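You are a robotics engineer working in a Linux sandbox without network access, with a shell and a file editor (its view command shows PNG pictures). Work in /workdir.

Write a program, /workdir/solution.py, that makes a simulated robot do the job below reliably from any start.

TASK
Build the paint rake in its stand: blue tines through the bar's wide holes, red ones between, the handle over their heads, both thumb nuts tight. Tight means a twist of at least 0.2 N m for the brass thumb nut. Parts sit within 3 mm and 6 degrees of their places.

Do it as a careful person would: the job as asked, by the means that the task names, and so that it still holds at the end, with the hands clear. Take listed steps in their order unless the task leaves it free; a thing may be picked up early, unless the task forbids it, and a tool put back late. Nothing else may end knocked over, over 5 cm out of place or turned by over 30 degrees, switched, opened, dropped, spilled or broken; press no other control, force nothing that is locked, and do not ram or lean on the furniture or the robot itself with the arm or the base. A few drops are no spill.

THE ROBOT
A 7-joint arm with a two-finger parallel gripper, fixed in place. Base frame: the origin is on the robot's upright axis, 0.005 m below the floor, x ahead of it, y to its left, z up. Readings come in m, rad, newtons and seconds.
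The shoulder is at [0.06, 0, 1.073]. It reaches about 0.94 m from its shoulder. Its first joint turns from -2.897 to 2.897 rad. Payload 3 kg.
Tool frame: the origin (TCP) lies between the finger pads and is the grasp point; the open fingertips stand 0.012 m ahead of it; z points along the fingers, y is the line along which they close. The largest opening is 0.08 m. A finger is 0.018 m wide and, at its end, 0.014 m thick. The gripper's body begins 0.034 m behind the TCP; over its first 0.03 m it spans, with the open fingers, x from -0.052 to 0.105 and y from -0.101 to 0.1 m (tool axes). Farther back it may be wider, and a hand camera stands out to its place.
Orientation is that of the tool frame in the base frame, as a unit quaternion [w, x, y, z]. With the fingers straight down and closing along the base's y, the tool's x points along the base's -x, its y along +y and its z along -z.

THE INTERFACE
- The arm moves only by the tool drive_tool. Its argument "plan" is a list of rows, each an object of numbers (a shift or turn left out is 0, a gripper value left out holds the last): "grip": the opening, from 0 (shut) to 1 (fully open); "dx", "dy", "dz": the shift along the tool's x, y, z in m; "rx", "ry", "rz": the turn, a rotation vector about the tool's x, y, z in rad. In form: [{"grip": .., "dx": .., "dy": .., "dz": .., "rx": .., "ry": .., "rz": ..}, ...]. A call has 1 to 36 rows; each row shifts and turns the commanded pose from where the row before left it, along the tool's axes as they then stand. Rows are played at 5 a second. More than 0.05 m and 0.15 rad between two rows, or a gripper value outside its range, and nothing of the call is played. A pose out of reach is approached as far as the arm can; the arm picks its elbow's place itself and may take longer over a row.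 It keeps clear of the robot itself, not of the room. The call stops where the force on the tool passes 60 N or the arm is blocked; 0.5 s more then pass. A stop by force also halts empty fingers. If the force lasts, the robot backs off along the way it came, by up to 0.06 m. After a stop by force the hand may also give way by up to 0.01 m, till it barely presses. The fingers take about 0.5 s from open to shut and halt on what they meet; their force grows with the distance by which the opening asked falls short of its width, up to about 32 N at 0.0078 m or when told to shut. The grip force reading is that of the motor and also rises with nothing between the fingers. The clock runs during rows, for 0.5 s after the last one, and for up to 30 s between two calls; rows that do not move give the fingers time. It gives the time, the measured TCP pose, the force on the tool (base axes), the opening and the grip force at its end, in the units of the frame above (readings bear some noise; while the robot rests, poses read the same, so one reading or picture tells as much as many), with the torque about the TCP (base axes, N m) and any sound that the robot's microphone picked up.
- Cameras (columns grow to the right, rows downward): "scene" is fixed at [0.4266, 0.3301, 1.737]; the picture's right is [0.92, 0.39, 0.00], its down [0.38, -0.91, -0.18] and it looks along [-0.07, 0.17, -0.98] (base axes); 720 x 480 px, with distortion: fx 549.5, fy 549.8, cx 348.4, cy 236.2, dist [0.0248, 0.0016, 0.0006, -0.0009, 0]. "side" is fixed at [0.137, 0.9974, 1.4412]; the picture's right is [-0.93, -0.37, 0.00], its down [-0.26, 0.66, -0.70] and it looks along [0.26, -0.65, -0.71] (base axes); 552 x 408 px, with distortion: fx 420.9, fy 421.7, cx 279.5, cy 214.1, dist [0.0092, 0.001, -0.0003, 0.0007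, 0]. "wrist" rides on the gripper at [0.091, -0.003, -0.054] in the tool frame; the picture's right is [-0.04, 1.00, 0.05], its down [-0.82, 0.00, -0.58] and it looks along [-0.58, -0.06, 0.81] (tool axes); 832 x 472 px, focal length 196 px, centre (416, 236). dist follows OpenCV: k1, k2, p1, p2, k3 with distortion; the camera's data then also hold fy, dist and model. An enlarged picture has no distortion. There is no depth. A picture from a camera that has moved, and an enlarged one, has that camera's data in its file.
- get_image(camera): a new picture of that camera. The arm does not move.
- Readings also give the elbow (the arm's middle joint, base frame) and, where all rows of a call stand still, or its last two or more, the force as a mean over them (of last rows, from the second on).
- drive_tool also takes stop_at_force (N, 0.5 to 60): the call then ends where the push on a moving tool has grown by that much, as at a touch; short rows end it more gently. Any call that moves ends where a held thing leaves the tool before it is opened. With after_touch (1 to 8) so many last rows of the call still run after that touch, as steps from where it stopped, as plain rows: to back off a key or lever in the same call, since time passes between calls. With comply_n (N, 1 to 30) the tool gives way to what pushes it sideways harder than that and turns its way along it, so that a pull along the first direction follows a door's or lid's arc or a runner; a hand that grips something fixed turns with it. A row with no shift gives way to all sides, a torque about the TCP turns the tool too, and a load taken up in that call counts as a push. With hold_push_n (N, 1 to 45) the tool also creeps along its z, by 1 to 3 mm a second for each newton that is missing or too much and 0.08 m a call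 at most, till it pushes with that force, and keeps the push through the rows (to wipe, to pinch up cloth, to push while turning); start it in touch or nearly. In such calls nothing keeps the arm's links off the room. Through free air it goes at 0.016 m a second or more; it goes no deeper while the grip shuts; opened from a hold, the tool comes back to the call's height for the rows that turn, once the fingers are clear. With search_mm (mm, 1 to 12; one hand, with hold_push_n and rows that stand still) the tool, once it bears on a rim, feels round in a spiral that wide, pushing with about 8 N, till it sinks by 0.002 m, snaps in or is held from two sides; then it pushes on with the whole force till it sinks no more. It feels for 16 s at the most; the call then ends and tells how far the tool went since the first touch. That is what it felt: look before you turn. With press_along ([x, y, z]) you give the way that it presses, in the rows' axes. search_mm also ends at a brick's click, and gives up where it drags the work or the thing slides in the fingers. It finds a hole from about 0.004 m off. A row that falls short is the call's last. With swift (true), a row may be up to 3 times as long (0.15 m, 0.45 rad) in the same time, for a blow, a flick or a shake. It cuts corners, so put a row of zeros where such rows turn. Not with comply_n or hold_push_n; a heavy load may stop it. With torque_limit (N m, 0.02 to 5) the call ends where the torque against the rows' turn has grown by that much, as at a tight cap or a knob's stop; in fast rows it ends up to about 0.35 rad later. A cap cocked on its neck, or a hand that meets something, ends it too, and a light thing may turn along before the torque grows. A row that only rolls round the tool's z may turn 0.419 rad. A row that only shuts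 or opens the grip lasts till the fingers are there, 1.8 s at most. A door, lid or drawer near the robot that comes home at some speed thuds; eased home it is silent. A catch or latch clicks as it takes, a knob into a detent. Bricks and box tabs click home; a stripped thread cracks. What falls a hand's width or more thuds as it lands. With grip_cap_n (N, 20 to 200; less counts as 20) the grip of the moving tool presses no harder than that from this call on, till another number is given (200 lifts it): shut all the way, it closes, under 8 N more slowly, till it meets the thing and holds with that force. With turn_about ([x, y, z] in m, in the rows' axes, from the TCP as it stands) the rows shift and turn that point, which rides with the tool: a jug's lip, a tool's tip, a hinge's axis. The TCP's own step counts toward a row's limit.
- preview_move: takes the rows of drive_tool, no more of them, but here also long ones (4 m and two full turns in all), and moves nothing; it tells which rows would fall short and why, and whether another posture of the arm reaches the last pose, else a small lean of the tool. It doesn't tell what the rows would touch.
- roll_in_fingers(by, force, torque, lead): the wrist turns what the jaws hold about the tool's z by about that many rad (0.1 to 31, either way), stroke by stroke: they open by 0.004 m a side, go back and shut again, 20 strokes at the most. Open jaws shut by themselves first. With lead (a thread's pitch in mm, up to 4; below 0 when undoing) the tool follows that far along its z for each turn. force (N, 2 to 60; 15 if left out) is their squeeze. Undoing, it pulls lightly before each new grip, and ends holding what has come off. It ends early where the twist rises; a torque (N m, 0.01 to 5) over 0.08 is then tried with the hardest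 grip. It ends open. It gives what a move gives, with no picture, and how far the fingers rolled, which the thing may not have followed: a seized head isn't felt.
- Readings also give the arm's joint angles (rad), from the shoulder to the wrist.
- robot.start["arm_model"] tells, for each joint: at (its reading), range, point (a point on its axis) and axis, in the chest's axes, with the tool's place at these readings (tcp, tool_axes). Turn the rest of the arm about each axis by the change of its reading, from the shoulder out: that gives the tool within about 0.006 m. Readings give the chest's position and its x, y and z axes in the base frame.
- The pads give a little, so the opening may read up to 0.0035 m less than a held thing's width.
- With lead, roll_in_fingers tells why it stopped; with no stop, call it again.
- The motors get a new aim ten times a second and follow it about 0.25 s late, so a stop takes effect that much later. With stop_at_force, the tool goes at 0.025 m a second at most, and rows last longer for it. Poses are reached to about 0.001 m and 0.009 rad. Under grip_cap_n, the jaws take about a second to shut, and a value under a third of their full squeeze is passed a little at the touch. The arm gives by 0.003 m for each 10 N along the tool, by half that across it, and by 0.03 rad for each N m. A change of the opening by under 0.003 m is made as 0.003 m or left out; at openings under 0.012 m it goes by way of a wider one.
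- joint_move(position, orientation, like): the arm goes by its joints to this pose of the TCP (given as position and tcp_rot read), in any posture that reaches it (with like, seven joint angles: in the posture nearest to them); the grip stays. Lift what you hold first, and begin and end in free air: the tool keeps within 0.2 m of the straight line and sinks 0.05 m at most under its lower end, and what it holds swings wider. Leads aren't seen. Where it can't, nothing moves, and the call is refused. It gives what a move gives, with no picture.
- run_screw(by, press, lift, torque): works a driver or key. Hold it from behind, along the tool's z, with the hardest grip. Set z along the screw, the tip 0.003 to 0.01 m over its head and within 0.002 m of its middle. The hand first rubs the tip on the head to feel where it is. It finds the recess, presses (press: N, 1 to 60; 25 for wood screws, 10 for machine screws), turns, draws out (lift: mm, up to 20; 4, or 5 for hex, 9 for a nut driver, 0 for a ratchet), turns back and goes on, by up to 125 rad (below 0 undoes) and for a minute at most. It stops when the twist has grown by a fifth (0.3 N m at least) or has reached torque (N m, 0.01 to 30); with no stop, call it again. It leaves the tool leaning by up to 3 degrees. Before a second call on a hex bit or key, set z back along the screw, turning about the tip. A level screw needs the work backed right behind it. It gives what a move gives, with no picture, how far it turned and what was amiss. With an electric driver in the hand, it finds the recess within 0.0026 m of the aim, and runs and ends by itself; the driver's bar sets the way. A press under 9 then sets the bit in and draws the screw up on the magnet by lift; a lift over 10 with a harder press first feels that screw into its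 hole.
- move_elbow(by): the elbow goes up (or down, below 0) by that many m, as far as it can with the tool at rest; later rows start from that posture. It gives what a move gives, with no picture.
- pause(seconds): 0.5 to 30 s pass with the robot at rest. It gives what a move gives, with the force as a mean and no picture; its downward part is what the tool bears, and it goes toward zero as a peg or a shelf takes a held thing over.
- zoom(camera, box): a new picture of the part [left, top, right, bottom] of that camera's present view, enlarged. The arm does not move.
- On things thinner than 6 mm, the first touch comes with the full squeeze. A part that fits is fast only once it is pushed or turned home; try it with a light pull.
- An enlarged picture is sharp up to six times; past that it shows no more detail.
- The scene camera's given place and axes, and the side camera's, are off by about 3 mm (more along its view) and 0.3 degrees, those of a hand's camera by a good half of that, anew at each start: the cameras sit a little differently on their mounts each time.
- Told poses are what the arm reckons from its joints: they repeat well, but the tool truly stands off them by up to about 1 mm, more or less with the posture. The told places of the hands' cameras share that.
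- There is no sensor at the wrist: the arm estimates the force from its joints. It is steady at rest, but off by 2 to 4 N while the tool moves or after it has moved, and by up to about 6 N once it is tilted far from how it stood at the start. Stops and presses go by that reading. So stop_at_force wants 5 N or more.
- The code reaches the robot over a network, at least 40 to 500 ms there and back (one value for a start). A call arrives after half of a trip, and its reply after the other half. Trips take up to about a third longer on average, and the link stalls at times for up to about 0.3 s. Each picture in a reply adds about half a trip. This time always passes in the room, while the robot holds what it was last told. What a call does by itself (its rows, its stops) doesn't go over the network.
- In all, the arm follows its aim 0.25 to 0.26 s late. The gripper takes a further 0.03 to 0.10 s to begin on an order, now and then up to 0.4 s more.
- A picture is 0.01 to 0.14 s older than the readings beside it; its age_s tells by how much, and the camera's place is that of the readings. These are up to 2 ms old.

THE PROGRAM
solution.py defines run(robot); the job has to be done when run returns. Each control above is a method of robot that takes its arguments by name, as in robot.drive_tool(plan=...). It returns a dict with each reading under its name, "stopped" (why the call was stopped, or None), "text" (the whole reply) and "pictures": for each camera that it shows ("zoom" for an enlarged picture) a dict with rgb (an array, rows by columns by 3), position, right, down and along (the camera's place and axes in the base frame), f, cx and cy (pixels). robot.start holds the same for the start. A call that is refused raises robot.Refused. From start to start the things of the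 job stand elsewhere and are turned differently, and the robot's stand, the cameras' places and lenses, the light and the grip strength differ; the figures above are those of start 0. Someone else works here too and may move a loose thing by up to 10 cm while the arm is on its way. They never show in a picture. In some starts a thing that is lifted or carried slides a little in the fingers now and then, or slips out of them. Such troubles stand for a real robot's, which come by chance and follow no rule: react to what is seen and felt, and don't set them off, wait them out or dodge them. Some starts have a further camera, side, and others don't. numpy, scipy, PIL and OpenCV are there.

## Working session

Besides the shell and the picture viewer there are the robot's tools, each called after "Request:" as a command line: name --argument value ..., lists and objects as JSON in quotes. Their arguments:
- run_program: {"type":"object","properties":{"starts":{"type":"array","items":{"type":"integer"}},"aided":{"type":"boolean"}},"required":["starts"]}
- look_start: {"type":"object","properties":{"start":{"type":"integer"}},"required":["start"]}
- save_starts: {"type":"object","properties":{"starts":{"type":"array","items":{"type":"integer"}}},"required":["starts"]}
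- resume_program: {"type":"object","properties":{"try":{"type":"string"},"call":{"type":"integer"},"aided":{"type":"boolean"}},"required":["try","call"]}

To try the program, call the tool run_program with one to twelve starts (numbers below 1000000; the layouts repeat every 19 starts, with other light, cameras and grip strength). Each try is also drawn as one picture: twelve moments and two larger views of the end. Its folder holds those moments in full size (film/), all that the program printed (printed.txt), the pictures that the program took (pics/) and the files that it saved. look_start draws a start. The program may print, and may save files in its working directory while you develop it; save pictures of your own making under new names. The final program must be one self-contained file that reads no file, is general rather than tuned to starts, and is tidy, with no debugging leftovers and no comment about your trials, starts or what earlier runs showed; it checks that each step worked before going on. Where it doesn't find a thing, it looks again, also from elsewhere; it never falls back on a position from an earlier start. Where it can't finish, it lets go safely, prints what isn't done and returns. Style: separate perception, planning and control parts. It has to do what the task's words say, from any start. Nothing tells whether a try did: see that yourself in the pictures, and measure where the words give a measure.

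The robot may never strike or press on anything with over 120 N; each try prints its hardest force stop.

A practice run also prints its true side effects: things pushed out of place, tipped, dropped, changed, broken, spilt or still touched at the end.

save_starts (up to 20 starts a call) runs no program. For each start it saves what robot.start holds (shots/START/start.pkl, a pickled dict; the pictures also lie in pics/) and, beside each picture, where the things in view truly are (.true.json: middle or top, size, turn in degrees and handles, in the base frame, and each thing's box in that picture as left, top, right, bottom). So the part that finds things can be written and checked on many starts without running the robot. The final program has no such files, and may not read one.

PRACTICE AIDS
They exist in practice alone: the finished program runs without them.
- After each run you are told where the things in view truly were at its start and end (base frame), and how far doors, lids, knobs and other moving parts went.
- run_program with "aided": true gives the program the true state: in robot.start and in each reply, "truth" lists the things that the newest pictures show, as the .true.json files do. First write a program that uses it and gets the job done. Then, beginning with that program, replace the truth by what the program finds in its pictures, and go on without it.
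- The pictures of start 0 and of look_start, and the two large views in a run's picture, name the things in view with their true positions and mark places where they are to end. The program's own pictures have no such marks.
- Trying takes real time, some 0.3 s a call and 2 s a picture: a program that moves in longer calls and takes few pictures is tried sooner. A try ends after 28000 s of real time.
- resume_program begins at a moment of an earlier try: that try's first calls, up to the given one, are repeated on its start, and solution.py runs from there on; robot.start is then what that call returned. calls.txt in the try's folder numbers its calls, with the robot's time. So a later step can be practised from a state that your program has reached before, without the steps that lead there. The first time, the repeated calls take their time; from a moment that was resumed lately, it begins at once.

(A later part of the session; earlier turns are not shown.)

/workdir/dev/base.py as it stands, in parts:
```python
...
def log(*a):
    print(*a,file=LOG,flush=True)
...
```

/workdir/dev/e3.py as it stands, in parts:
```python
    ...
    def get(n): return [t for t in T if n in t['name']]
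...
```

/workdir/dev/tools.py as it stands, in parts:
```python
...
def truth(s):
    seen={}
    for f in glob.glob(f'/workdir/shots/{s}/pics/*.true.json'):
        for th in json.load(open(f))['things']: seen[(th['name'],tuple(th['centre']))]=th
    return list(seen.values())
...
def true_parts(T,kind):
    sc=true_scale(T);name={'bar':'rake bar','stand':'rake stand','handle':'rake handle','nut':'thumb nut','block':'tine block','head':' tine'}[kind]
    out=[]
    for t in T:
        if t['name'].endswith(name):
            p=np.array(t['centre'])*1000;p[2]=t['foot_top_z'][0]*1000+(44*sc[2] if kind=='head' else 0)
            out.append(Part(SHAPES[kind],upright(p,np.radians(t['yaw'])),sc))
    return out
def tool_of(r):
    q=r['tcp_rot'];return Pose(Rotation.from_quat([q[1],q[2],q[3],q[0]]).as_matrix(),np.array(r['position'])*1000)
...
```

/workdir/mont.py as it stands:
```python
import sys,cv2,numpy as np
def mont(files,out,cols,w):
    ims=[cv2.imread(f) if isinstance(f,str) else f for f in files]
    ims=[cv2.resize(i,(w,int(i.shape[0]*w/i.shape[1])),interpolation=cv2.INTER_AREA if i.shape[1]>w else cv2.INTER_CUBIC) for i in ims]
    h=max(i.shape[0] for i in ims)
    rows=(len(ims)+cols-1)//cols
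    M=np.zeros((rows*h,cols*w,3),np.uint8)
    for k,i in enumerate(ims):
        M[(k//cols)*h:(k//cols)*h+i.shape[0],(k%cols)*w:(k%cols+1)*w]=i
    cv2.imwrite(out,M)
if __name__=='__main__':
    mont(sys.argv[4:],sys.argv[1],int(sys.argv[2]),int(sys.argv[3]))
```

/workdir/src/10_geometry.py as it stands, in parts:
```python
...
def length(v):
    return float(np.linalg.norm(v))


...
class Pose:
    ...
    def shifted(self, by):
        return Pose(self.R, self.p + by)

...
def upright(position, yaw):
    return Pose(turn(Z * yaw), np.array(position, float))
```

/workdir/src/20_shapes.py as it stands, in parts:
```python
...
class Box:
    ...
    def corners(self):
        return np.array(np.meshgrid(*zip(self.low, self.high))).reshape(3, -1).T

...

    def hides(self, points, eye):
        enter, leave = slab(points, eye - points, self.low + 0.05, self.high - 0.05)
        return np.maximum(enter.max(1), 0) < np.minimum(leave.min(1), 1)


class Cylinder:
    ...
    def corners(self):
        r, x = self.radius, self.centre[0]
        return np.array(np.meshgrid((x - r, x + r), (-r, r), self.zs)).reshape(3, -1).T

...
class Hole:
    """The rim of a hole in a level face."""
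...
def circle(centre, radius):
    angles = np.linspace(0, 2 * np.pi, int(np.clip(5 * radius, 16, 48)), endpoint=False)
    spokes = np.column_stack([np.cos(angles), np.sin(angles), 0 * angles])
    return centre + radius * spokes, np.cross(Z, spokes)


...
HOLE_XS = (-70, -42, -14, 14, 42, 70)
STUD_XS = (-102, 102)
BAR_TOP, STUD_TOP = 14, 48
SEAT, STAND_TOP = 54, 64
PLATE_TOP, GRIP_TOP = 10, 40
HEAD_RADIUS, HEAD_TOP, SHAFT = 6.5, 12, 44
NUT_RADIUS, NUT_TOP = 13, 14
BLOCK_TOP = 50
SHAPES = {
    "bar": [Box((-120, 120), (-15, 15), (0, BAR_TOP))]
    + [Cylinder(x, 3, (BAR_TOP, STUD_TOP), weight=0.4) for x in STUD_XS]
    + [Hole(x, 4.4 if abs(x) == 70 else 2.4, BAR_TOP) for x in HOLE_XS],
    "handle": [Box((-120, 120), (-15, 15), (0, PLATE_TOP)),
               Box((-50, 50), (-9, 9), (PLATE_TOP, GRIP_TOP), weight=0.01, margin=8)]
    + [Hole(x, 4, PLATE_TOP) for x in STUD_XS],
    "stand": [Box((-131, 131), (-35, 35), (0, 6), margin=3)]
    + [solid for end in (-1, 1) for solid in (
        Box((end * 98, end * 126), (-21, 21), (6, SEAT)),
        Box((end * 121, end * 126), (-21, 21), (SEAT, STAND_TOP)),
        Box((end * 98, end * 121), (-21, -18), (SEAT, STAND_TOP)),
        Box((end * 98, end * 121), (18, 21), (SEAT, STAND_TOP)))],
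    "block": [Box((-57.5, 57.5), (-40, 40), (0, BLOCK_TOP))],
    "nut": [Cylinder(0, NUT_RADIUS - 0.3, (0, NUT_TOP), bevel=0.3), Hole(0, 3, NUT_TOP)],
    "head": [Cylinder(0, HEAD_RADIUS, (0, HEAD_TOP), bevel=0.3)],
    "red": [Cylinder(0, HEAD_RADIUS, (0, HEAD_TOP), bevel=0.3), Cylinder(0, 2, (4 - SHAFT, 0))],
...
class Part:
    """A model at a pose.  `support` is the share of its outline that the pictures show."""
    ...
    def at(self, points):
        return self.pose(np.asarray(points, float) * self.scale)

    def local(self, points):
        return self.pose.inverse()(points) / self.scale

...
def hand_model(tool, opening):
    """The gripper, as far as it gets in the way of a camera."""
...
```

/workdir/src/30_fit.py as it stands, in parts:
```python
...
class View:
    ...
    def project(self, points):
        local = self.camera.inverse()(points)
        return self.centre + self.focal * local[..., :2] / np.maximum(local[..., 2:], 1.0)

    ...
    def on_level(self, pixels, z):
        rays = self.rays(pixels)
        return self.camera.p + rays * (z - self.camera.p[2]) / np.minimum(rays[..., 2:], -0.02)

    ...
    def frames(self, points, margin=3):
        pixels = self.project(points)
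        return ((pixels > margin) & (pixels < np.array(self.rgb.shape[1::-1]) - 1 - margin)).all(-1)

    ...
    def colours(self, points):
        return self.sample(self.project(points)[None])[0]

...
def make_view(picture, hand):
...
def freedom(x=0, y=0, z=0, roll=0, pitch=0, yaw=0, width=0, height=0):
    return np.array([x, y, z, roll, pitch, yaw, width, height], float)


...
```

View /workdir/v/m1.png

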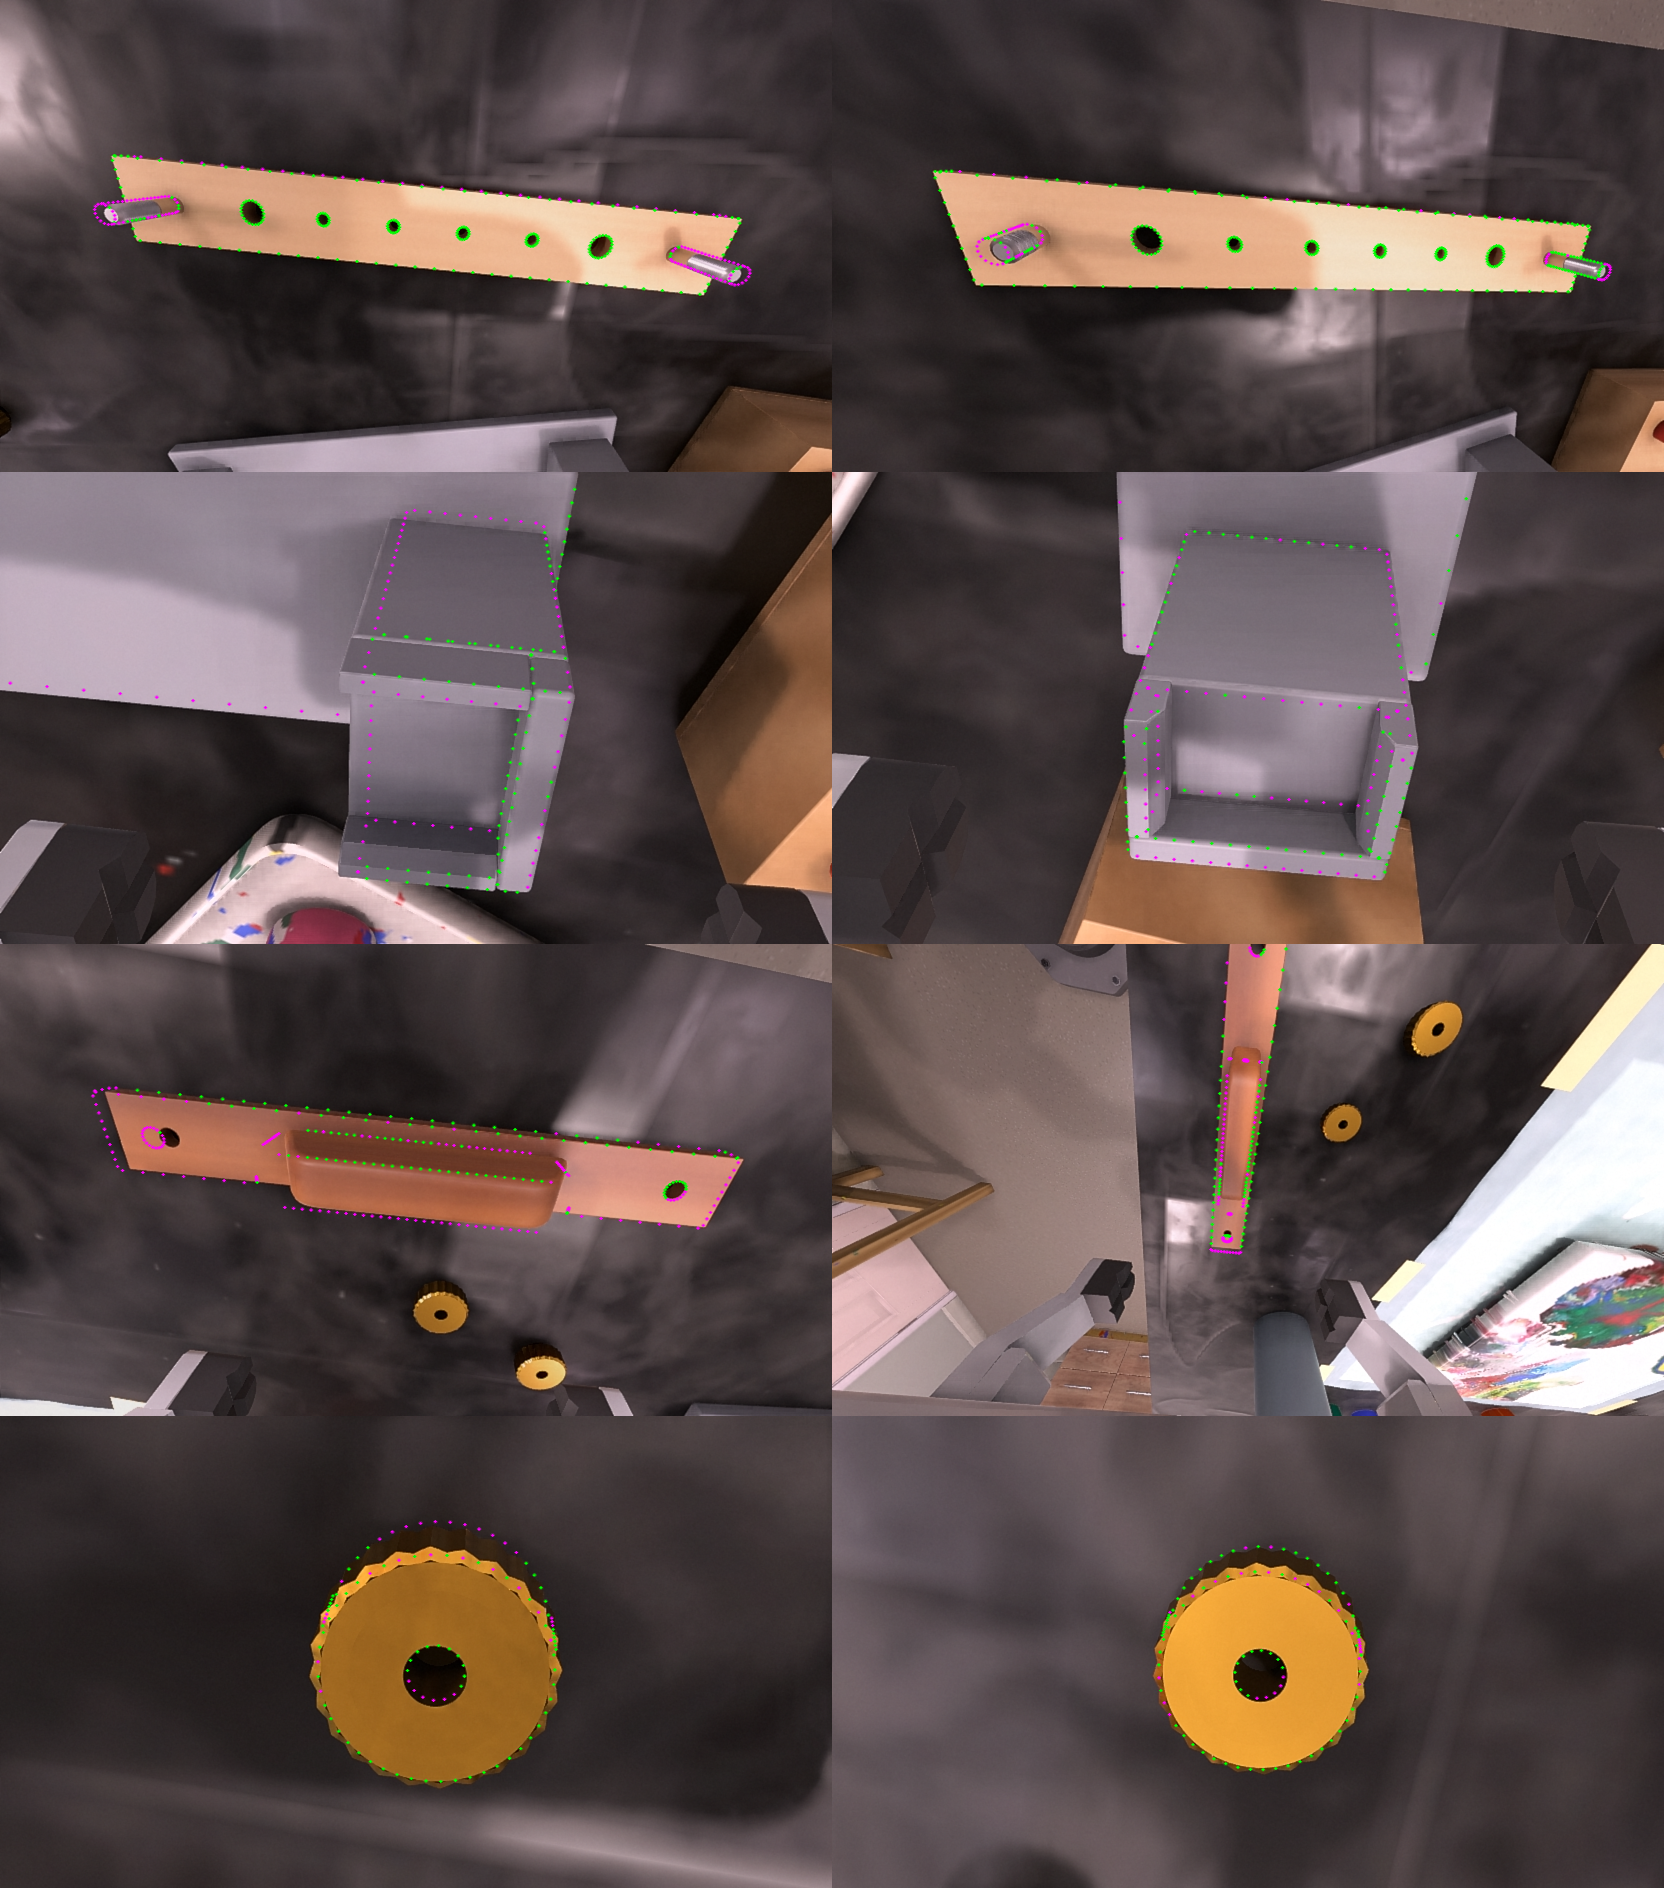

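```bash
cd /workdir && python3 - <<'E'
f='src/20_shapes.py';s=open(f).read()
s=s.replace("(-102, 102)","(-100, 100)").replace("54, 64","56, 64").replace("= 10, 40","= 8, 40").replace("end * 98","end * 95").replace("(0, 6), margin","(0, 8), margin").replace("(6, SEAT)","(8, SEAT)")
s=s.replace("Hole(x, 4, PLATE_TOP)","Hole(x, 3.75, PLATE_TOP)").replace("Hole(0, 3, NUT_TOP)","Hole(0, 3.3, NUT_TOP)").replace("4.4 if","4.35 if").replace("else 2.4","else 2.35")
open(f,'w').write(s)
E
python3 dev/geo.py 1,3 bar,stand,handle,nut,head | sed 's/np.float64//g; s/-0\.  /    /g'
```

```text
0.21411609649658203 [(0.94), (0.94), (0.91), (0.95), (0.98), (0.96)] [-0.49 -3.    2.56] [ 3.98 -1.77  1.59] [452.97 329.17 824.67] [100.21 100.21  93.39] 0.8310858765081618
bar [452.91 329.1  824.67] [452. 329. 824.] 0.937224729709663
   ('-', 15.0, 0.0) 243 [ 0.    0.02 -0.54     ] 0.33
   ('-', 15.0, 14.0) 763 [ 0.    0.18  0.       ] 0.28
   ('Cylinder', 100, 3.0, 'side') 772 [ 0.02           -0.03] 0.39
   ('Cylinder', 100, 3.0, 14.0) 221 [-0.03       0.01     ] 0.28
   ('Cylinder', 100, 3.0, 48.0) 381 [-0.1       -0.06 -0.18] 0.77
   ('Hole', 14, 2.3, 14.0) 104 [-0.03      -0.11 -0.07] 0.21
   ('Hole', 14, 2.4, 14.0) 312 [ 0.        -0.04 -0.05] 0.26
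   ('Hole', 42, 2.3, 14.0) 52 [ 0.03      -0.28 -0.11] 0.25
   ('Hole', 42, 2.4, 14.0) 364 [-0.02      -0.02 -0.04] 0.25
   ('Hole', 70, 4.3, 14.0) 260 [ 0.01      -0.05 -0.11] 0.28
   ('Hole', 70, 4.4, 14.0) 286 [-0.05           -0.11] 0.22
   (120.0, '-', 14.0) 206 [-0.13       0.31     ] 0.25
   (120.0, 15.0, '-') 67 [ 0.36 -0.26          ] 0.55
stand [571.96 329.91 824.67] [571. 330. 824.] 0.5456068865399163
   ('-', 18.0, 56.0) 97 [ 0.    0.21 -0.02     ] 2.31
   ('-', 18.0, 64.0) 187 [ 0.   -0.33  0.98     ] 0.62
   ('-', 21.0, 56.0) 128 [ 0.   -0.22 -0.21     ] 0.4
   ('-', 21.0, 64.0) 239 [ 0.    0.13  0.81     ] 0.52
   ('-', 21.0, 8.0) 66 [     -0.09  1.76     ] 0.52
   ('-', 35.0, 0.0) 90 [ 0.    0.11  0.77     ] 0.25
   ('-', 35.0, 8.0) 359 [     -0.02  0.49     ] 0.33
   (121.0, '-', 56.0) 110 [ 0.05      -0.97     ] 1.14
   (121.0, '-', 64.0) 194 [ 0.02       0.6      ] 0.57
   (121.0, 18.0, '-') 27 [ 0.27  0.1   0.       ] 1.27
   (121.0, 21.0, '-') 24 [ 0.12 -0.07  0.       ] 1.19
   (126.0, '-', 56.0) 28 [ 0.31      -0.25     ] 0.15
   (126.0, '-', 64.0) 136 [ 0.67       0.85     ] 0.35
   (126.0, '-', 8.0) 14 [-0.27  0.    0.15     ] 0.42
   (126.0, 21.0, '-') 160 [ 0.45  0.15  0.       ] 1.04
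   (131.0, '-', 0.0) 23 [-0.53  0.    0.25     ] 0.21
   (131.0, '-', 8.0) 80 [-0.11       0.49     ] 0.45
   (131.0, 35.0, '-') 15 [-0.63 -0.52  0.       ] 1.17
   (95.0, '-', 56.0) 166 [ 0.01      -0.17     ] 0.71
   (95.0, '-', 64.0) 42 [-0.19       1.03     ] 0.26
   (95.0, '-', 8.0) 86 [ 0.37       1.07     ] 0.35
   (95.0, 18.0, '-') 25 [-0.77  0.42  0.       ] 2.32
   (95.0, 21.0, '-') 367 [ 0.28 -0.14          ] 0.61
handle [608.2   63.73 824.67] [608.  64. 824.] 0.9821700459032124
   ('-', 15.0, 0.0) 60 [ 0.   -0.23 -0.49     ] 0.24
   ('-', 15.0, 8.0) 202 [ 0.   -0.02 -0.09     ] 0.2
   ('-', 9.0, 40.0) 202 [ 0.   -0.24 -1.27     ] 0.39
   ('Hole', 100, 3.7, 8.0) 56 [-0.08      -0.2  -0.01] 0.29
   ('Hole', 100, 3.8, 8.0) 88 [-0.07      -0.15 -0.01] 0.27
   (120.0, '-', 8.0) 60 [-0.1  0.  -0.3 -0. ] 0.2
   (120.0, 15.0, '-') 8 [-0.14 -0.36  0.       ] 0.29
   (50.0, 9.0, '-') 65 [-0.1  -0.41  0.       ] 1.22
nut [730.31 175.17 824.67] [730. 175. 824.] 0.8003714108573539
   ('Cylinder', 0, 12.4, 0.0) 50 [          -0.46 -0.32] 2.02
   ('Cylinder', 0, 12.4, 14.0) 192 [          -1.36  0.49] 1.85
   ('Cylinder', 0, 12.7, 'side') 72 [           0.    0.23] 1.34
   ('Hole', 0, 3.3, 14.0) 64 [-0.02      -0.29 -0.02] 0.39
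head [395.9  508.19 871.37] [395.   508.   872.04] 0.9203187250996016
   ('Cylinder', 0, 6.2, 0.0) 63 [           0.36  0.09] 0.25
   ('Cylinder', 0, 6.2, 12.0) 124 [          -0.18  0.26] 0.36
   ('Cylinder', 0, 6.5, 'side') 63 [               -0.22] 0.37
0.20151853561401367 [(0.87), (0.95), (0.9), (0.95), (0.95), (0.96)] [-1.5  -0.8  -0.58] [-0.43  0.6   0.47] [345.52 417.52 792.51] [110.2  110.2  103.28] 0.8718030171880548
bar [345.52 417.5  792.51] [346. 417. 792.] 0.9477296689246065
   ('-', 15.0, 0.0) 245 [ 0.   -0.34 -1.57     ] 0.42
   ('-', 15.0, 14.0) 761 [ 0.    0.14 -0.03     ] 0.17
   ('Cylinder', 100, 3.0, 'side') 749 [-0.02       0.   -0.04] 0.21
   ('Cylinder', 100, 3.0, 14.0) 213 [-0.09       0.08 -0.01] 0.19
   ('Cylinder', 100, 3.0, 48.0) 339 [-0.17       0.   -0.07] 0.75
   ('Hole', 14, 2.3, 14.0) 104 [-0.01       0.05  0.02] 0.15
   ('Hole', 14, 2.4, 14.0) 312 [           0.04  0.02] 0.16
   ('Hole', 42, 2.3, 14.0) 52 [ 0.03      -0.17     ] 0.13
   ('Hole', 42, 2.4, 14.0) 364 [-0.03       0.06  0.02] 0.16
   ('Hole', 70, 4.3, 14.0) 260 [-0.02       0.01 -0.05] 0.15
   ('Hole', 70, 4.4, 14.0) 286 [-0.02       0.01 -0.05] 0.16
   (120.0, '-', 14.0) 181 [-0.13  0.    0.24     ] 0.21
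   (120.0, 15.0, '-') 61 [ 0.14 -0.18          ] 0.39
stand [464.05 527.18 792.51] [464. 527. 792.] 0.5028654245975521
   ('-', 18.0, 56.0) 104 [ 0.   0.3 -1.9 -0. ] 1.56
   ('-', 18.0, 64.0) 181 [ 0.   -0.37  1.8      ] 0.51
   ('-', 21.0, 56.0) 123 [     -0.1   0.62     ] 0.64
   ('-', 21.0, 64.0) 240 [     -0.01  1.47     ] 0.49
   ('-', 21.0, 8.0) 56 [ 0.   -0.26  0.68     ] 0.78
   ('-', 35.0, 0.0) 88 [ 0.   -0.3   0.28     ] 0.57
   ('-', 35.0, 8.0) 342 [ 0.   -0.15  0.86     ] 0.35
   (121.0, '-', 56.0) 107 [ 0.31      -0.11     ] 0.9
   (121.0, '-', 64.0) 164 [-0.06  0.    1.31     ] 0.69
   (121.0, 18.0, '-') 25 [ 0.44 -0.16  0.       ] 1.43
   (121.0, 21.0, '-') 26 [     -0.12  0.       ] 0.5
   (126.0, '-', 56.0) 28 [-0.04  0.    0.02     ] 0.12
   (126.0, '-', 64.0) 101 [ 0.7  0.   0.9 -0. ] 0.58
   (126.0, '-', 8.0) 14 [-0.45       0.2      ] 0.14
   (126.0, 21.0, '-') 160 [ 0.85 -0.27          ] 0.55
   (131.0, '-', 0.0) 22 [-0.73  0.    0.29     ] 0.08
   (131.0, '-', 8.0) 76 [-0.13  0.    1.14     ] 0.4
   (131.0, 35.0, '-') 15 [-1.04 -0.32          ] 0.52
   (95.0, '-', 56.0) 170 [ 0. -0. -0. -0.] 0.64
   (95.0, '-', 64.0) 38 [ 0.    0.    1.42     ] 0.6
   (95.0, '-', 8.0) 94 [ 0.23  0.    0.93     ] 0.62
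   (95.0, 18.0, '-') 16 [-0.09 -0.39  0.       ] 0.94
   (95.0, 21.0, '-') 332 [ 0.38 -0.09          ] 0.49
handle [639.25 187.88 792.51] [640. 188. 792.] 0.9549346429222809
   ('-', 15.0, 0.0) 57 [     -0.02  0.03     ] 0.1
   ('-', 15.0, 8.0) 198 [     -0.08 -0.18     ] 0.14
   ('-', 9.0, 40.0) 207 [     -0.37 -0.92     ] 0.3
   ('Hole', 100, 3.7, 8.0) 49 [-0.06      -0.13  0.02] 0.26
   ('Hole', 100, 3.8, 8.0) 72 [-0.06      -0.09  0.03] 0.24
   (120.0, '-', 8.0) 60 [-0.43       0.17     ] 0.12
   (50.0, 9.0, '-') 29 [ 0.34  0.33  0.       ] 0.86
nut [641.5  330.57 792.51] [642. 331. 792.] 0.7868109219246082
   ('Cylinder', 0, 12.4, 0.0) 75 [           0.58 -0.14] 2.81
   ('Cylinder', 0, 12.4, 14.0) 192 [          -0.09 -0.31] 1.06
   ('Cylinder', 0, 12.7, 'side') 72 [                0.25] 1.49
   ('Hole', 0, 3.3, 14.0) 64 [ 0.01       0.12  0.  ] 0.53
head [232.16 655.14 844.15] [232.   655.   845.75] 0.8725099601593626
   ('Cylinder', 0, 6.2, 0.0) 63 [           0.47  0.11] 0.36
   ('Cylinder', 0, 6.2, 12.0) 124 [           0.2   0.28] 0.31
   ('Cylinder', 0, 6.5, 'side') 64 [               -0.15] 0.75
```

Request:
save_starts --starts '[19,20,21,22,23,24,25,26,27,28,29,30,31,32,33,34,35,36,37,38]'

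```text
shots/19: start.pkl, pics/000_scene.true.json, pics/000_wrist.true.json, pics/000_side.true.json
shots/20: start.pkl, pics/000_scene.true.json, pics/000_wrist.true.json, pics/000_side.true.json
shots/21: start.pkl, pics/000_scene.true.json, pics/000_wrist.true.json, pics/000_side.true.json
shots/22: start.pkl, pics/000_scene.true.json, pics/000_wrist.true.json, pics/000_side.true.json
shots/23: start.pkl, pics/000_scene.true.json, pics/000_wrist.true.json, pics/000_side.true.json
shots/24: start.pkl, pics/000_scene.true.json, pics/000_wrist.true.json, pics/000_side.true.json
shots/25: start.pkl, pics/000_scene.true.json, pics/000_wrist.true.json, pics/000_side.true.json
shots/26: start.pkl, pics/000_scene.true.json, pics/000_wrist.true.json, pics/000_side.true.json
shots/27: start.pkl, pics/000_scene.true.json, pics/000_wrist.true.json, pics/000_side.true.json
shots/28: start.pkl, pics/000_scene.true.json, pics/000_wrist.true.json, pics/000_side.true.json
shots/29: start.pkl, pics/000_scene.true.json, pics/000_wrist.true.json, pics/000_side.true.json
shots/30: start.pkl, pics/000_scene.true.json, pics/000_wrist.true.json, pics/000_side.true.json
shots/31: start.pkl, pics/000_scene.true.json, pics/000_wrist.true.json, pics/000_side.true.json
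shots/32: start.pkl, pics/000_scene.true.json, pics/000_wrist.true.json, pics/000_side.true.json
shots/33: start.pkl, pics/000_scene.true.json, pics/000_wrist.true.json, pics/000_side.true.json
shots/34: start.pkl, pics/000_scene.true.json, pics/000_wrist.true.json, pics/000_side.true.json
shots/35: start.pkl, pics/000_scene.true.json, pics/000_wrist.true.json, pics/000_side.true.json
shots/36: start.pkl, pics/000_scene.true.json, pics/000_wrist.true.json, pics/000_side.true.json
shots/37: start.pkl, pics/000_scene.true.json, pics/000_wrist.true.json, pics/000_side.true.json
shots/38: start.pkl, pics/000_scene.true.json, pics/000_wrist.true.json, pics/000_side.true.json
```

Request:
save_starts --starts '[39,40,41,42,43,44,45,46,47,48,49,50,51,52,53,54,55,56,57,58]'

```text
shots/39: start.pkl, pics/000_scene.true.json, pics/000_wrist.true.json, pics/000_side.true.json
shots/40: start.pkl, pics/000_scene.true.json, pics/000_wrist.true.json, pics/000_side.true.json
shots/41: start.pkl, pics/000_scene.true.json, pics/000_wrist.true.json, pics/000_side.true.json
shots/42: start.pkl, pics/000_scene.true.json, pics/000_wrist.true.json, pics/000_side.true.json
shots/43: start.pkl, pics/000_scene.true.json, pics/000_wrist.true.json, pics/000_side.true.json
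shots/44: start.pkl, pics/000_scene.true.json, pics/000_wrist.true.json, pics/000_side.true.json
shots/45: start.pkl, pics/000_scene.true.json, pics/000_wrist.true.json, pics/000_side.true.json
shots/46: start.pkl, pics/000_scene.true.json, pics/000_wrist.true.json, pics/000_side.true.json
shots/47: start.pkl, pics/000_scene.true.json, pics/000_wrist.true.json, pics/000_side.true.json
shots/48: start.pkl, pics/000_scene.true.json, pics/000_wrist.true.json, pics/000_side.true.json
shots/49: start.pkl, pics/000_scene.true.json, pics/000_wrist.true.json, pics/000_side.true.json
shots/50: start.pkl, pics/000_scene.true.json, pics/000_wrist.true.json, pics/000_side.true.json
shots/51: start.pkl, pics/000_scene.true.json, pics/000_wrist.true.json, pics/000_side.true.json
shots/52: start.pkl, pics/000_scene.true.json, pics/000_wrist.true.json, pics/000_side.true.json
shots/53: start.pkl, pics/000_scene.true.json, pics/000_wrist.true.json, pics/000_side.true.json
shots/54: start.pkl, pics/000_scene.true.json, pics/000_wrist.true.json, pics/000_side.true.json
shots/55: start.pkl, pics/000_scene.true.json, pics/000_wrist.true.json, pics/000_side.true.json
shots/56: start.pkl, pics/000_scene.true.json, pics/000_wrist.true.json, pics/000_side.true.json
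shots/57: start.pkl, pics/000_scene.true.json, pics/000_wrist.true.json, pics/000_side.true.json
shots/58: start.pkl, pics/000_scene.true.json, pics/000_wrist.true.json, pics/000_side.true.json
```

```bash
cd /workdir && python3 - <<'E'
f='src/20_shapes.py';s=open(f).read()
s=s.replace("= 14, 48","= 14, 47.1").replace("56, 64","55, 64").replace("end * 126","end * 126.5").replace("-18), (SEAT","-17.6), (SEAT").replace("(18, 21)","(17.6, 21)")
s=s.replace("(-131, 131), (-35, 35)","(-130.7, 130.7), (-34.8, 34.8)").replace("(0, HEAD_TOP), bevel=0.3","(0, HEAD_TOP), bevel=0.1")
open(f,'w').write(s)
E
python3 dev/geo.py 1,3 stand | sed 's/np.float64//g; s/-0\.  /    /g' | grep -E "^[0-9s]|55.0|21.0, 64|35.0, 8"
cat > dev/col.py <<'E'
exec(open('/workdir/dev/tools.py').read())
C={}
rows=[]
for s in range(59):
    st=pickle.load(open(f'shots/{s}/start.pkl','rb'));T=truth(s)
    v=make_view(st['pictures']['scene'],hand_model(tool_of(st),80))
    sd=true_parts(T,'stand')[0]
    far=max(length(np.array(t['centre'])[:2]-[.06,0]) for t in T if any(k in t['name'] for k in('rake','tine','nut')))
    near=min(length(np.array(t['centre'])[:2]-[.06,0]) for t in T if any(k in t['name'] for k in('rake','tine','nut')))
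    rows.append([sd.scale[0],sd.scale[2],sd.scale[2]/sd.scale[0],sd.pose.p[2],st['position'][2]*1000-sd.pose.p[2],far,near,'side' in st['pictures'],st['pictures']['wrist']['f'],st['pictures']['scene']['dist'][0],len(true_parts(T,'head')),len(true_parts(T,'nut')),max(t['tilt'] for t in T if any(k in t['name'] for k in('rake','tine','nut')))])
    for k,pts in [('bar',[[x,8,14] for x in range(-80,80,10)]),('handle',[[x,0,8] for x in (-85,-75,-65,65,75,85)]),('stand',[[x,0,8] for x in range(-60,60,10)]),('nut',[[8,0,14],[-8,0,14],[0,8,14]]),('block',[[0,0,50]])]:
        for p in true_parts(T,k): C.setdefault(k,[]).append(np.median(v.colours(p.at(pts)),0))
    for t in T:
        if t['name'].endswith('tine'): C.setdefault(t['name'],[]).append(v.colours(np.array([t['centre'][:2]+[t['foot_top_z'][1]]])*1000)[0])
    if st['pictures']['scene'].get('model')!='radial' or 'dist' in st['pictures']['wrist']: print(s,'model')
rows=np.array(rows,float);print(rows.min(0));print(rows.max(0));print(rows[[0,19,38,57]])
for k,c in C.items():
    h=cv2.cvtColor(np.array(c,np.float32)[None]/255,cv2.COLOR_RGB2HSV)[0];h[:,0]=(h[:,0]+60)%360-60
    print(k,np.percentile(h,[0,10,50,90,100],axis=0).T.round(2).tolist())
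E
python3 dev/col.py
```

```text
0.25982213020324707 [(0.95), (0.96), (0.93), (0.95), (0.98), (0.98)] [-0.49 -3.01  2.56] [ 3.93 -1.73  1.55] [452.97 329.17 824.35] [100.22 100.22  95.75] 0.8310858765081618
stand [571.86 329.59 824.35] [571. 330. 824.] 0.6712066853288245
   ('-', 17.6, 55.0) 118 [     -0.23 -1.46     ] 1.27
   ('-', 21.0, 55.0) 127 [ 0.   -0.48 -0.38     ] 0.46
   ('-', 21.0, 64.0) 238 [      0.07 -0.28     ] 0.3
   (121.0, '-', 55.0) 108 [ 0.22  0.   -0.89     ] 0.97
   (126.5, '-', 55.0) 28 [ 0.17  0.   -0.14     ] 0.14
   (95.0, '-', 55.0) 166 [ 0.19  0.   -0.49     ] 0.38
0.2360844612121582 [(0.88), (0.97), (0.92), (0.96), (0.97), (0.98)] [-1.51 -0.81 -0.58] [-0.46  0.66  0.44] [345.52 417.52 792.1 ] [110.2  110.2  106.18] 0.8718322010414747
stand [463.75 527.23 792.1 ] [464. 527. 792.] 0.634748889017949
   ('-', 17.6, 55.0) 106 [     -0.35 -1.03     ] 1.22
   ('-', 21.0, 55.0) 122 [ 0.   -0.09  0.59     ] 1.19
   ('-', 21.0, 64.0) 240 [ 0.    0.01  0.24     ] 0.36
   (121.0, '-', 55.0) 106 [ 0.02  0.    0.31     ] 0.81
   (126.5, '-', 55.0) 28 [-0.47       0.33     ] 0.1
   (95.0, '-', 55.0) 174 [-0.1   0.    0.08     ] 0.48
[  0.88   0.85   0.91 689.   248.     0.61   0.45   1.   195.5   -0.     6.     2.     0.  ]
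[  1.1    1.19   1.18 913.   358.8    0.87   0.63   1.   248.5    0.08   6.     2.     0.  ]
[[  0.9    0.92   1.02 726.   310.4    0.78   0.55   1.   195.5    0.02   6.     2.     0.  ]
 [  0.9    0.92   1.02 726.   277.4    0.78   0.55   1.   244.2    0.01   6.     2.     0.  ]
 [  0.9    0.92   1.02 726.   320.1    0.78   0.55   1.   200.5    0.01   6.     2.     0.  ]
 [  0.9    0.92   1.02 726.   315.6    0.78   0.55   1.   231.7    0.     6.     2.     0.  ]]
bar [[20.95, 25.28, 31.38, 44.95, 60.41], [0.13, 0.24, 0.36, 0.44, 0.5], [0.57, 0.82, 0.96, 1.0, 1.0]]
handle [[10.96, 14.54, 17.87, 22.85, 26.91], [0.36, 0.47, 0.54, 0.59, 0.69], [0.42, 0.55, 0.68, 0.79, 0.83]]
stand [[-51.74, -33.23, 4.06, 232.77, 280.46], [0.0, 0.06, 0.11, 0.16, 0.23], [0.47, 0.6, 0.72, 0.88, 0.94]]
nut [[24.59, 31.52, 35.93, 44.05, 58.1], [0.02, 0.55, 0.72, 0.8, 0.86], [0.18, 0.42, 0.66, 0.94, 1.0]]
broad blue tine [[-50.77, 21.21, 227.52, 246.0, 299.11], [0.09, 0.16, 0.33, 0.46, 0.58], [0.22, 0.53, 0.71, 0.86, 1.0]]
fine red tine [[-5.09, -1.24, 5.58, 16.23, 29.0], [0.27, 0.46, 0.56, 0.68, 0.85], [0.35, 0.72, 0.88, 0.99, 1.0]]
block [[20.12, 22.57, 27.44, 33.91, 40.98], [0.22, 0.34, 0.43, 0.5, 0.52], [0.73, 0.8, 0.91, 1.0, 1.0]]
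```

```bash
cd /workdir && cat > dev/reach.py <<'E'
exec(open('/workdir/dev/tools.py').read())
for s in range(19):
    T=truth(s)+truth(s+19)
    T=list({(t['name'],tuple(t['centre'])):t for t in T}.values())
    sd=true_parts(T,'stand')[0]
    def d(p):
        r=length(p[:2]-[60,0]);return round(np.hypot(r-88,p[2]+207-1073))
    print(s,'studs',[d(sd.at([x,0,130])) for x in(-100,100)],'tines',sorted(d(p.at([0,0,12])) for p in true_parts(T,'head')),'nuts',[d(p.at([0,0,14])) for p in true_parts(T,'nut')],'bar',d(true_parts(T,'bar')[0].at([0,0,14])),'handle',d(true_parts(T,'handle')[0].at([0,0,30])))
st=pickle.load(open(f'shots/0/start.pkl','rb'));P=np.array(st['arm_model']['point'])*1000
print(length(P[3]-P[1]),length(P[4]-P[3]))
E
python3 dev/reach.py
```

```text
0 studs [622, 640] tines [606, 624, 641, 644, 658, 677] nuts [694, 704] bar 570 handle 480
1 studs [545, 525] tines [510, 521, 535, 553, 563, 576] nuts [605, 518] bar 425 handle 464
2 studs [614, 597] tines [654, 654, 657, 695, 695, 696] nuts [732, 619] bar 526 handle 556
3 studs [576, 601] tines [567, 589, 610, 610, 614, 631, 653] nuts [585, 581] bar 422 handle 523
4 studs [692, 668] tines [614, 635, 650, 658, 670, 671, 691] nuts [698, 682] bar 529 handle 573
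5 studs [542, 553] tines [575, 581, 589, 617, 623, 631] nuts [623, 560] bar 432 handle 477
6 studs [645, 649] tines [576, 602, 611, 631, 636, 663] nuts [692, 586] bar 511 handle 556
7 studs [544, 551] tines [524, 551, 561, 579, 586, 613] nuts [649, 577] bar 421 handle 540
8 studs [553, 541] tines [558, 579, 600, 603, 620, 643] nuts [600, 542] bar 422 handle 462
9 studs [514, 592] tines [596, 628, 631, 661, 661, 693] nuts [578, 602] bar 450 handle 519
10 studs [544, 539] tines [476, 481, 489, 523, 528, 536] nuts [568, 618] bar 386 handle 536
11 studs [502, 543] tines [440, 440, 459, 460, 479, 482, 497, 497, 518] nuts [418, 499, 498] bar 368 handle 453
12 studs [669, 660] tines [597, 620, 629, 645, 651, 674] nuts [755, 786] bar 547 handle 671
13 studs [662, 597] tines [621, 644, 653, 667, 674, 697] nuts [697, 630, 697] bar 537 handle 566
14 studs [673, 658] tines [630, 632, 636, 674, 676, 681] nuts [724, 754] bar 495 handle 677
15 studs [619, 725] tines [645, 645, 657, 658, 671, 671, 688, 699, 700, 713] nuts [786, 789] bar 548 handle 652
16 studs [513, 510] tines [550, 557, 566, 595, 601, 610] nuts [605, 601] bar 404 handle 503
17 studs [632, 664] tines [607, 628, 648, 649, 668, 688] nuts [688, 633] bar 513 handle 583
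18 studs [488, 478] tines [542, 559, 577, 577, 593, 610] nuts [473, 544, 472, 543] bar 382 handle 412
326.5851190731139 392.7282648346054
```

```bash
cd /workdir && cat > src/40_detect.py <<'E'
# =============================================================================
# Perception: finding the parts
# =============================================================================

def warmth(rgb):
    return rgb[..., 0] - rgb[..., 2]


def brightness(rgb):
    return (rgb[..., 0] + rgb[..., 1]) / 2


def greyness(rgb):
    return rgb.min(-1) - 0.5 * np.ptp(rgb, axis=-1)


def redness(rgb):
    return 255 * (rgb[..., 0] - 2 * rgb[..., 1] + np.minimum(rgb[..., 1], rgb[..., 2])) / (rgb[..., 0] + 25)


def blueness(rgb):
    return 255 * (rgb[..., 2] - rgb[..., 0]) / (rgb[..., 2] + 25)


def saturation(rgb):
    return np.ptp(rgb, axis=-1) / (rgb.max(-1) + 5)


def yellowness(rgb):
    """The hue of a warm colour: 0 is red and 1 is yellow."""
    return (rgb[..., 1] - rgb[..., 2]) / np.maximum(warmth(rgb), 1)


CHANNELS = {"bar": (warmth, brightness), "handle": (warmth, redness), "stand": (greyness,),
            "block": (warmth, brightness), "nut": (warmth, brightness)}


def blobs(view, channel):
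    """Outlines of the patches that stand out in a colour channel, at a ladder of thresholds."""
    image = cv2.GaussianBlur(channel(view.rgb), (0, 0), 0.8)
    for level in np.concatenate([np.geomspace(12, 80, 12), np.arange(92, 250, 12)]):
        mask = cv2.morphologyEx((image > level).astype(np.uint8), cv2.MORPH_OPEN, np.ones((3, 3)))
        for contour in cv2.findContours(mask, cv2.RETR_LIST, cv2.CHAIN_APPROX_SIMPLE)[0]:
            if -cv2.contourArea(contour, oriented=True) > 20:
                yield contour[:, 0].astype(float)


def footprint(view, pixels, z):
    """Centre, yaw and sides of the rectangle round an outline cast on a level, and its fill."""
    points = view.on_level(pixels, z)[:, :2].astype(np.float32)
    centre, sides, degrees = cv2.minAreaRect(points)
    yaw = np.radians(degrees + (90 if sides[1] > sides[0] else 0))
    fill = cv2.contourArea(points) / max(sides[0] * sides[1], 1)
    return np.array([*centre, z]), yaw, np.array([max(sides), min(sides)]) + 1e-3, fill


def guesses(view, kind, table, scale, slack):
    """Upright poses at which the model would cover a patch of the picture, the best first."""
    found = []
    for channel in CHANNELS[kind]:
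        for outline in blobs(view, channel):
            centre, yaw, sides, fill = footprint(view, outline, table)
            part = Part(SHAPES[kind], upright(centre, yaw), scale)
            size = np.ptp(part.local(part.corners())[:, 0]) * scale[0]
            if fill < 0.5 or not 0.6 < sides[0] / size < 2.6 or length(centre[:2]) > 1100:
                continue
            for _ in range(3):
                middle, _, expected, _ = footprint(view, view.project(part.rim()), table)
                growth = np.clip(part.scale[0] / scale[0] * sides[0] / expected[0], 1 - slack, 1 + slack)
                part = Part(part.shape, part.pose.shifted(0.85 * (centre - middle)), scale * growth)
            misfit = np.abs(np.log(sides / expected)) @ [1, 0.4]
            if misfit < (0.5 if kind in ("nut", "block") else 0.25):
                found.append((misfit, len(found), part))
    distinct = []
    for _, _, part in sorted(found):
        if all(length(part.pose.p - other.pose.p) > 4 for other in distinct):
            distinct.append(part)
    return distinct


def face_colour(view, part, points):
    """Median colour of the visible ones among some points of a part, or None."""
    world = part.at(points)
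    seen = view.frames(world) & ~view.hand.hides(world, view.camera.p) & ~part.hides(world, view.camera.p)
    return np.median(view.colours(world[seen]), 0) if seen.any() else None


def is_hole(view, part, x, z, ring):
    """Whether a spot on a level face is much darker than the ring round it."""
    inside = face_colour(view, part, circle(np.array([x, 0, z]), 0.8)[0])
    around = face_colour(view, part, circle(np.array([x, 0, z]), ring)[0])
    return inside is not None and around is not None and inside[0] < 0.72 * around[0]


def has_colours_of(kind, view, part):
    if kind == "bar":
        return sum(is_hole(view, part, x, BAR_TOP, 8) for x in HOLE_XS) >= 4
    if kind == "handle":
        colour = face_colour(view, part, [(x, 0, PLATE_TOP) for x in (-85, -70, 70, 85)])
        return (colour is not None and saturation(colour) > 0.25 and yellowness(colour) < 0.55
                and any(is_hole(view, part, x, PLATE_TOP, 8) for x in STUD_XS)
                and not any(is_hole(view, part, x, BAR_TOP, 8) for x in (-70, 70)))
    if kind == "stand":
        colour = face_colour(view, part, [(x, 0, 8) for x in range(-80, 81, 20)])
        return colour is not None and saturation(colour) < 0.33 and colour.max() > 60
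    if kind == "block":
        colour = face_colour(view, part, [(x, 0, BLOCK_TOP) for x in (-50, -20, 0, 20, 50)])
        return colour is not None and saturation(colour) > 0.15 and 0.25 < yellowness(colour) < 1
    colour = face_colour(view, part, circle(Z * NUT_TOP, 8)[0])
    return (colour is not None and is_hole(view, part, 0, NUT_TOP, 8)
            and (colour.max() > 235 or saturation(colour) > 0.4 and 0.35 < yellowness(colour) < 1.1))


def detect(view, kind, table, scale, slack=0.0):
    """Upright parts of a kind in a view, the most convincing first."""
    free = freedom(15, 15, yaw=0 if kind == "nut" else 0.15, width=slack / 3)
    found = []
    for guess in guesses(view, kind, table, scale, slack)[:60 if kind == "nut" else 12]:
        part = fit([view], guess, free, 4 if kind == "nut" else 8)
        if part.support > 0.35 and has_colours_of(kind, view, part):
            found.append(part)
    distinct = []
    for part in sorted(found, key=lambda part: -part.support):
        if all(length(part.pose.p - other.pose.p) > 18 for other in distinct):
            distinct.append(part)
    return distinct


E
python3 - <<'E'
f='/workdir/src/20_shapes.py';s=open(f).read()
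s=s.replace('''    def hides(self, points, eye):
        points, eye = self.local''','''    def rim(self):
        """Points that span the part's silhouette from any side."""
        return self.at(np.vstack([solid.outline(1000 * X)[0] if isinstance(solid, Cylinder)
                                  else solid.corners() for solid in self.shape]))

    def hides(self, points, eye):
        points, eye = self.local''')
open(f,'w').write(s)
E
cat > dev/det.py <<'E'
exec(open('/workdir/dev/tools.py').read())
cam=sys.argv[1];slack=float(sys.argv[3])
for kind in sys.argv[2].split(','):
    good=[];bad=[];miss=[];errs=[];t0=time.time()
    for s in range(59):
        st=pickle.load(open(f'shots/{s}/start.pkl','rb'));T=truth(s)
        v=make_view(st['pictures'][cam],hand_model(tool_of(st),80))
        sd=true_parts(T,'stand')[0]
        tp=[p.pose.p for p in true_parts(T,kind)] if kind!='block' else [np.mean([p.pose.p for p in true_parts(T,'head')],0)]
        D=detect(v,kind,sd.pose.p[2],sd.scale if not slack else np.ones(3),slack)
        for d in D:
            e=min(length((d.pose.p-p)[:2]) for p in tp)
            if e<14: good.append(d.support);errs.append(e)
            else: bad.append((s,round(float(d.support),2),round(e)))
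        for p in tp:
            if not any(length((d.pose.p-p)[:2])<14 for d in D): miss.append(s)
    print(kind,'t',round((time.time()-t0)/59,2),'support',np.percentile(good,[0,10,50,100]),'err',np.percentile(errs,[50,100]),'miss',miss,'bad',bad)
E
python3 dev/det.py scene bar,handle,stand,block,nut 0 > /tmp/a & python3 dev/det.py wrist bar,handle,stand,block,nut 0 >/tmp/b; wait; cat /tmp/a /tmp/b | cut -c1-900
```

```text
bar t 0.26 support [0.84 0.86 0.94 0.99] err [3.58 9.67] miss [20, 49] bad []
handle t 0.14 support [0.72 0.82 0.93 1.  ] err [ 3.46 10.23] miss [] bad []
stand t 0.24 support [0.38 0.52 0.7  0.87] err [ 4.34 13.02] miss [0, 2, 4, 7, 9, 12, 26, 27, 30, 36, 37, 39, 42, 47, 56, 57, 58] bad [(3, 0.4, 27), (6, 0.43, 19), (7, 0.42, 21), (8, 0.42, 33), (13, 0.39, 26), (16, 0.36, 36), (18, 0.41, 20), (25, 0.37, 192), (33, 0.38, 216), (35, 0.38, 26), (37, 0.36, 28), (40, 0.37, 30), (45, 0.46, 18), (47, 0.48, 17), (47, 0.42, 15), (54, 0.36, 23), (58, 0.39, 241)]
block t 0.24 support [0.61 0.71 0.9  1.  ] err [ 3.73 11.12] miss [] bad [(0, 0.47, 297), (1, 0.57, 306), (2, 0.48, 285), (3, 0.6, 309), (4, 0.5, 350), (5, 0.49, 270), (5, 0.45, 372), (6, 0.36, 31), (7, 0.49, 306), (7, 0.39, 284), (8, 0.43, 226), (9, 0.5, 282), (10, 0.42, 368), (11, 0.36, 262), (12, 0.53, 313), (12, 0.37, 340), (12, 0.36, 538), (13, 0.53, 328), (13, 0.37, 339), (15, 0.55, 210), (15, 0.41, 223), (16, 0.48, 296), (17, 0.39, 272), (18, 0.48, 238), (20, 0.48, 359), (20, 0.42, 334), (20, 0.37, 253), (21, 0.47, 281), (21, 0.39, 283), (21, 0.39, 410), (22, 0.49, 267), (23, 0.51, 342), (23, 0.49, 332), (23, 0.37, 287), (24, 0.45, 24), (26, 0.49, 294), (26, 0.4, 311), (27, 0.52, 241), (28, 0.41, 40), (28, 0.38, 1180), (29, 0.58, 646), (29, 0.52, 368), (31, 0.51, 317), (32, 0.58, 210), (32, 0.49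, 22), (32, 0.37, 818), (33, 0.4, 417), (34, 0.43, 854), (34, 0.41, 228), (35, 0.38, 30
nut t 0.6 support [0.69 0.8  0.84 1.  ] err [ 3.23 10.67] miss [29, 49] bad [(11, 0.46, 413), (13, 0.43, 444), (14, 0.47, 360), (16, 0.36, 444), (49, 0.48, 415), (50, 0.53, 1188), (52, 0.44, 203)]
bar t 0.28 support [0.64 0.79 0.87 0.97] err [2.2  5.97] miss [0, 4, 5, 6, 7, 14, 15, 19, 23, 26, 29, 30, 32, 33, 34, 37, 38, 40, 41, 43, 44, 48, 50, 51, 52, 54, 56, 57, 58] bad [(28, 0.58, 31)]
handle t 0.17 support [0.64 0.69 0.78 0.96] err [2.48 8.26] miss [0, 6, 7, 10, 14, 15, 17, 23, 26, 28, 30, 32, 33, 34, 47, 52, 53, 54, 56, 58] bad [(1, 0.6, 311), (6, 0.41, 305), (8, 0.58, 360), (9, 0.46, 441), (11, 0.43, 306), (15, 0.63, 344), (18, 0.5, 260), (20, 0.55, 315), (29, 0.72, 278), (30, 0.58, 296), (35, 0.65, 24), (39, 0.44, 17)]
stand t 0.21 support [0.36 0.43 0.52 0.67] err [ 3.8  11.73] miss [0, 2, 3, 4, 5, 6, 7, 9, 11, 14, 15, 17, 19, 22, 23, 24, 27, 30, 31, 33, 34, 36, 37, 38, 39, 40, 41, 42, 44, 47, 48, 49, 50, 52, 53, 54, 55, 56, 57, 58] bad [(2, 0.35, 276), (21, 0.38, 280), (35, 0.42, 338), (39, 0.37, 288)]
block t 0.22 support [0.38 0.48 0.86 1.  ] err [ 3.5  13.06] miss [0, 2, 3, 4, 5, 7, 10, 18, 23, 25, 27, 31, 33, 34, 36, 37, 40, 41, 44, 45, 46, 47, 50, 51, 52, 53, 54, 55, 56, 57] bad [(1, 0.46, 312), (1, 0.44, 268), (1, 0.41, 25), (2, 0.5, 29), (2, 0.45, 17), (3, 0.42, 275), (3, 0.41, 240), (7, 0.47, 17), (7, 0.44, 36), (8, 0.41, 229), (9, 0.37, 244), (10, 0.56, 326), (12, 0.54, 1184), (12, 0.51, 283), (12, 0.35, 22), (13, 0.46, 285), (13, 0.43, 313), (14, 0.74, 514), (15, 0.67, 1162), (15, 0.58, 36), (15, 0.58, 61), (15, 0.46, 161), (16, 0.39, 25), (17, 0.54, 25), (18, 0.6, 222), (19, 0.43, 1049), (19, 0.38, 259), (19, 0.36, 800), (20, 0.39, 296), (21, 0.74, 1028), (21, 0.4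, 29), (21, 0.38, 259), (22, 0.43, 27), (22, 0.37, 286), (23, 0.51, 19), (24, 0.7, 223), (24, 0.45, 30), (25, 0.44, 330), (26, 0.8, 218), (26, 0.61, 236), (26, 0.58, 244), (26, 0.48, 27), (26, 0.45, 342), (26, 0.4, 
nut t 0.47 support [0.52 0.54 0.64 0.88] err [3.05 7.93] miss [0, 0, 1, 1, 2, 3, 5, 5, 6, 6, 7, 7, 8, 8, 9, 9, 10, 10, 11, 13, 14, 14, 15, 15, 17, 17, 19, 19, 20, 20, 21, 22, 22, 23, 23, 24, 24, 25, 26, 26, 27, 29, 29, 30, 30, 31, 31, 32, 32, 33, 33, 34, 34, 35, 36, 36, 38, 38, 39, 40, 40, 41, 42, 43, 43, 44, 45, 45, 46, 46, 47, 47, 48, 48, 49, 50, 50, 51, 51, 52, 52, 53, 53, 54, 54, 55, 55, 56, 56, 57, 57, 58, 58] bad [(2, 0.42, 446), (2, 0.4, 364), (3, 0.37, 215), (4, 0.41, 180), (7, 0.5, 305), (12, 0.54, 306), (22, 0.39, 207), (32, 0.39, 115), (34, 0.48, 251), (34, 0.41, 434), (35, 0.45, 297), (35, 0.44, 374), (36, 0.39, 426), (39, 0.37, 417), (42, 0.42, 372), (45, 0.36, 449), (45, 0.35, 314), (46, 0.41, 192), (47, 0.45, 473), (47, 0.43, 468)]
```

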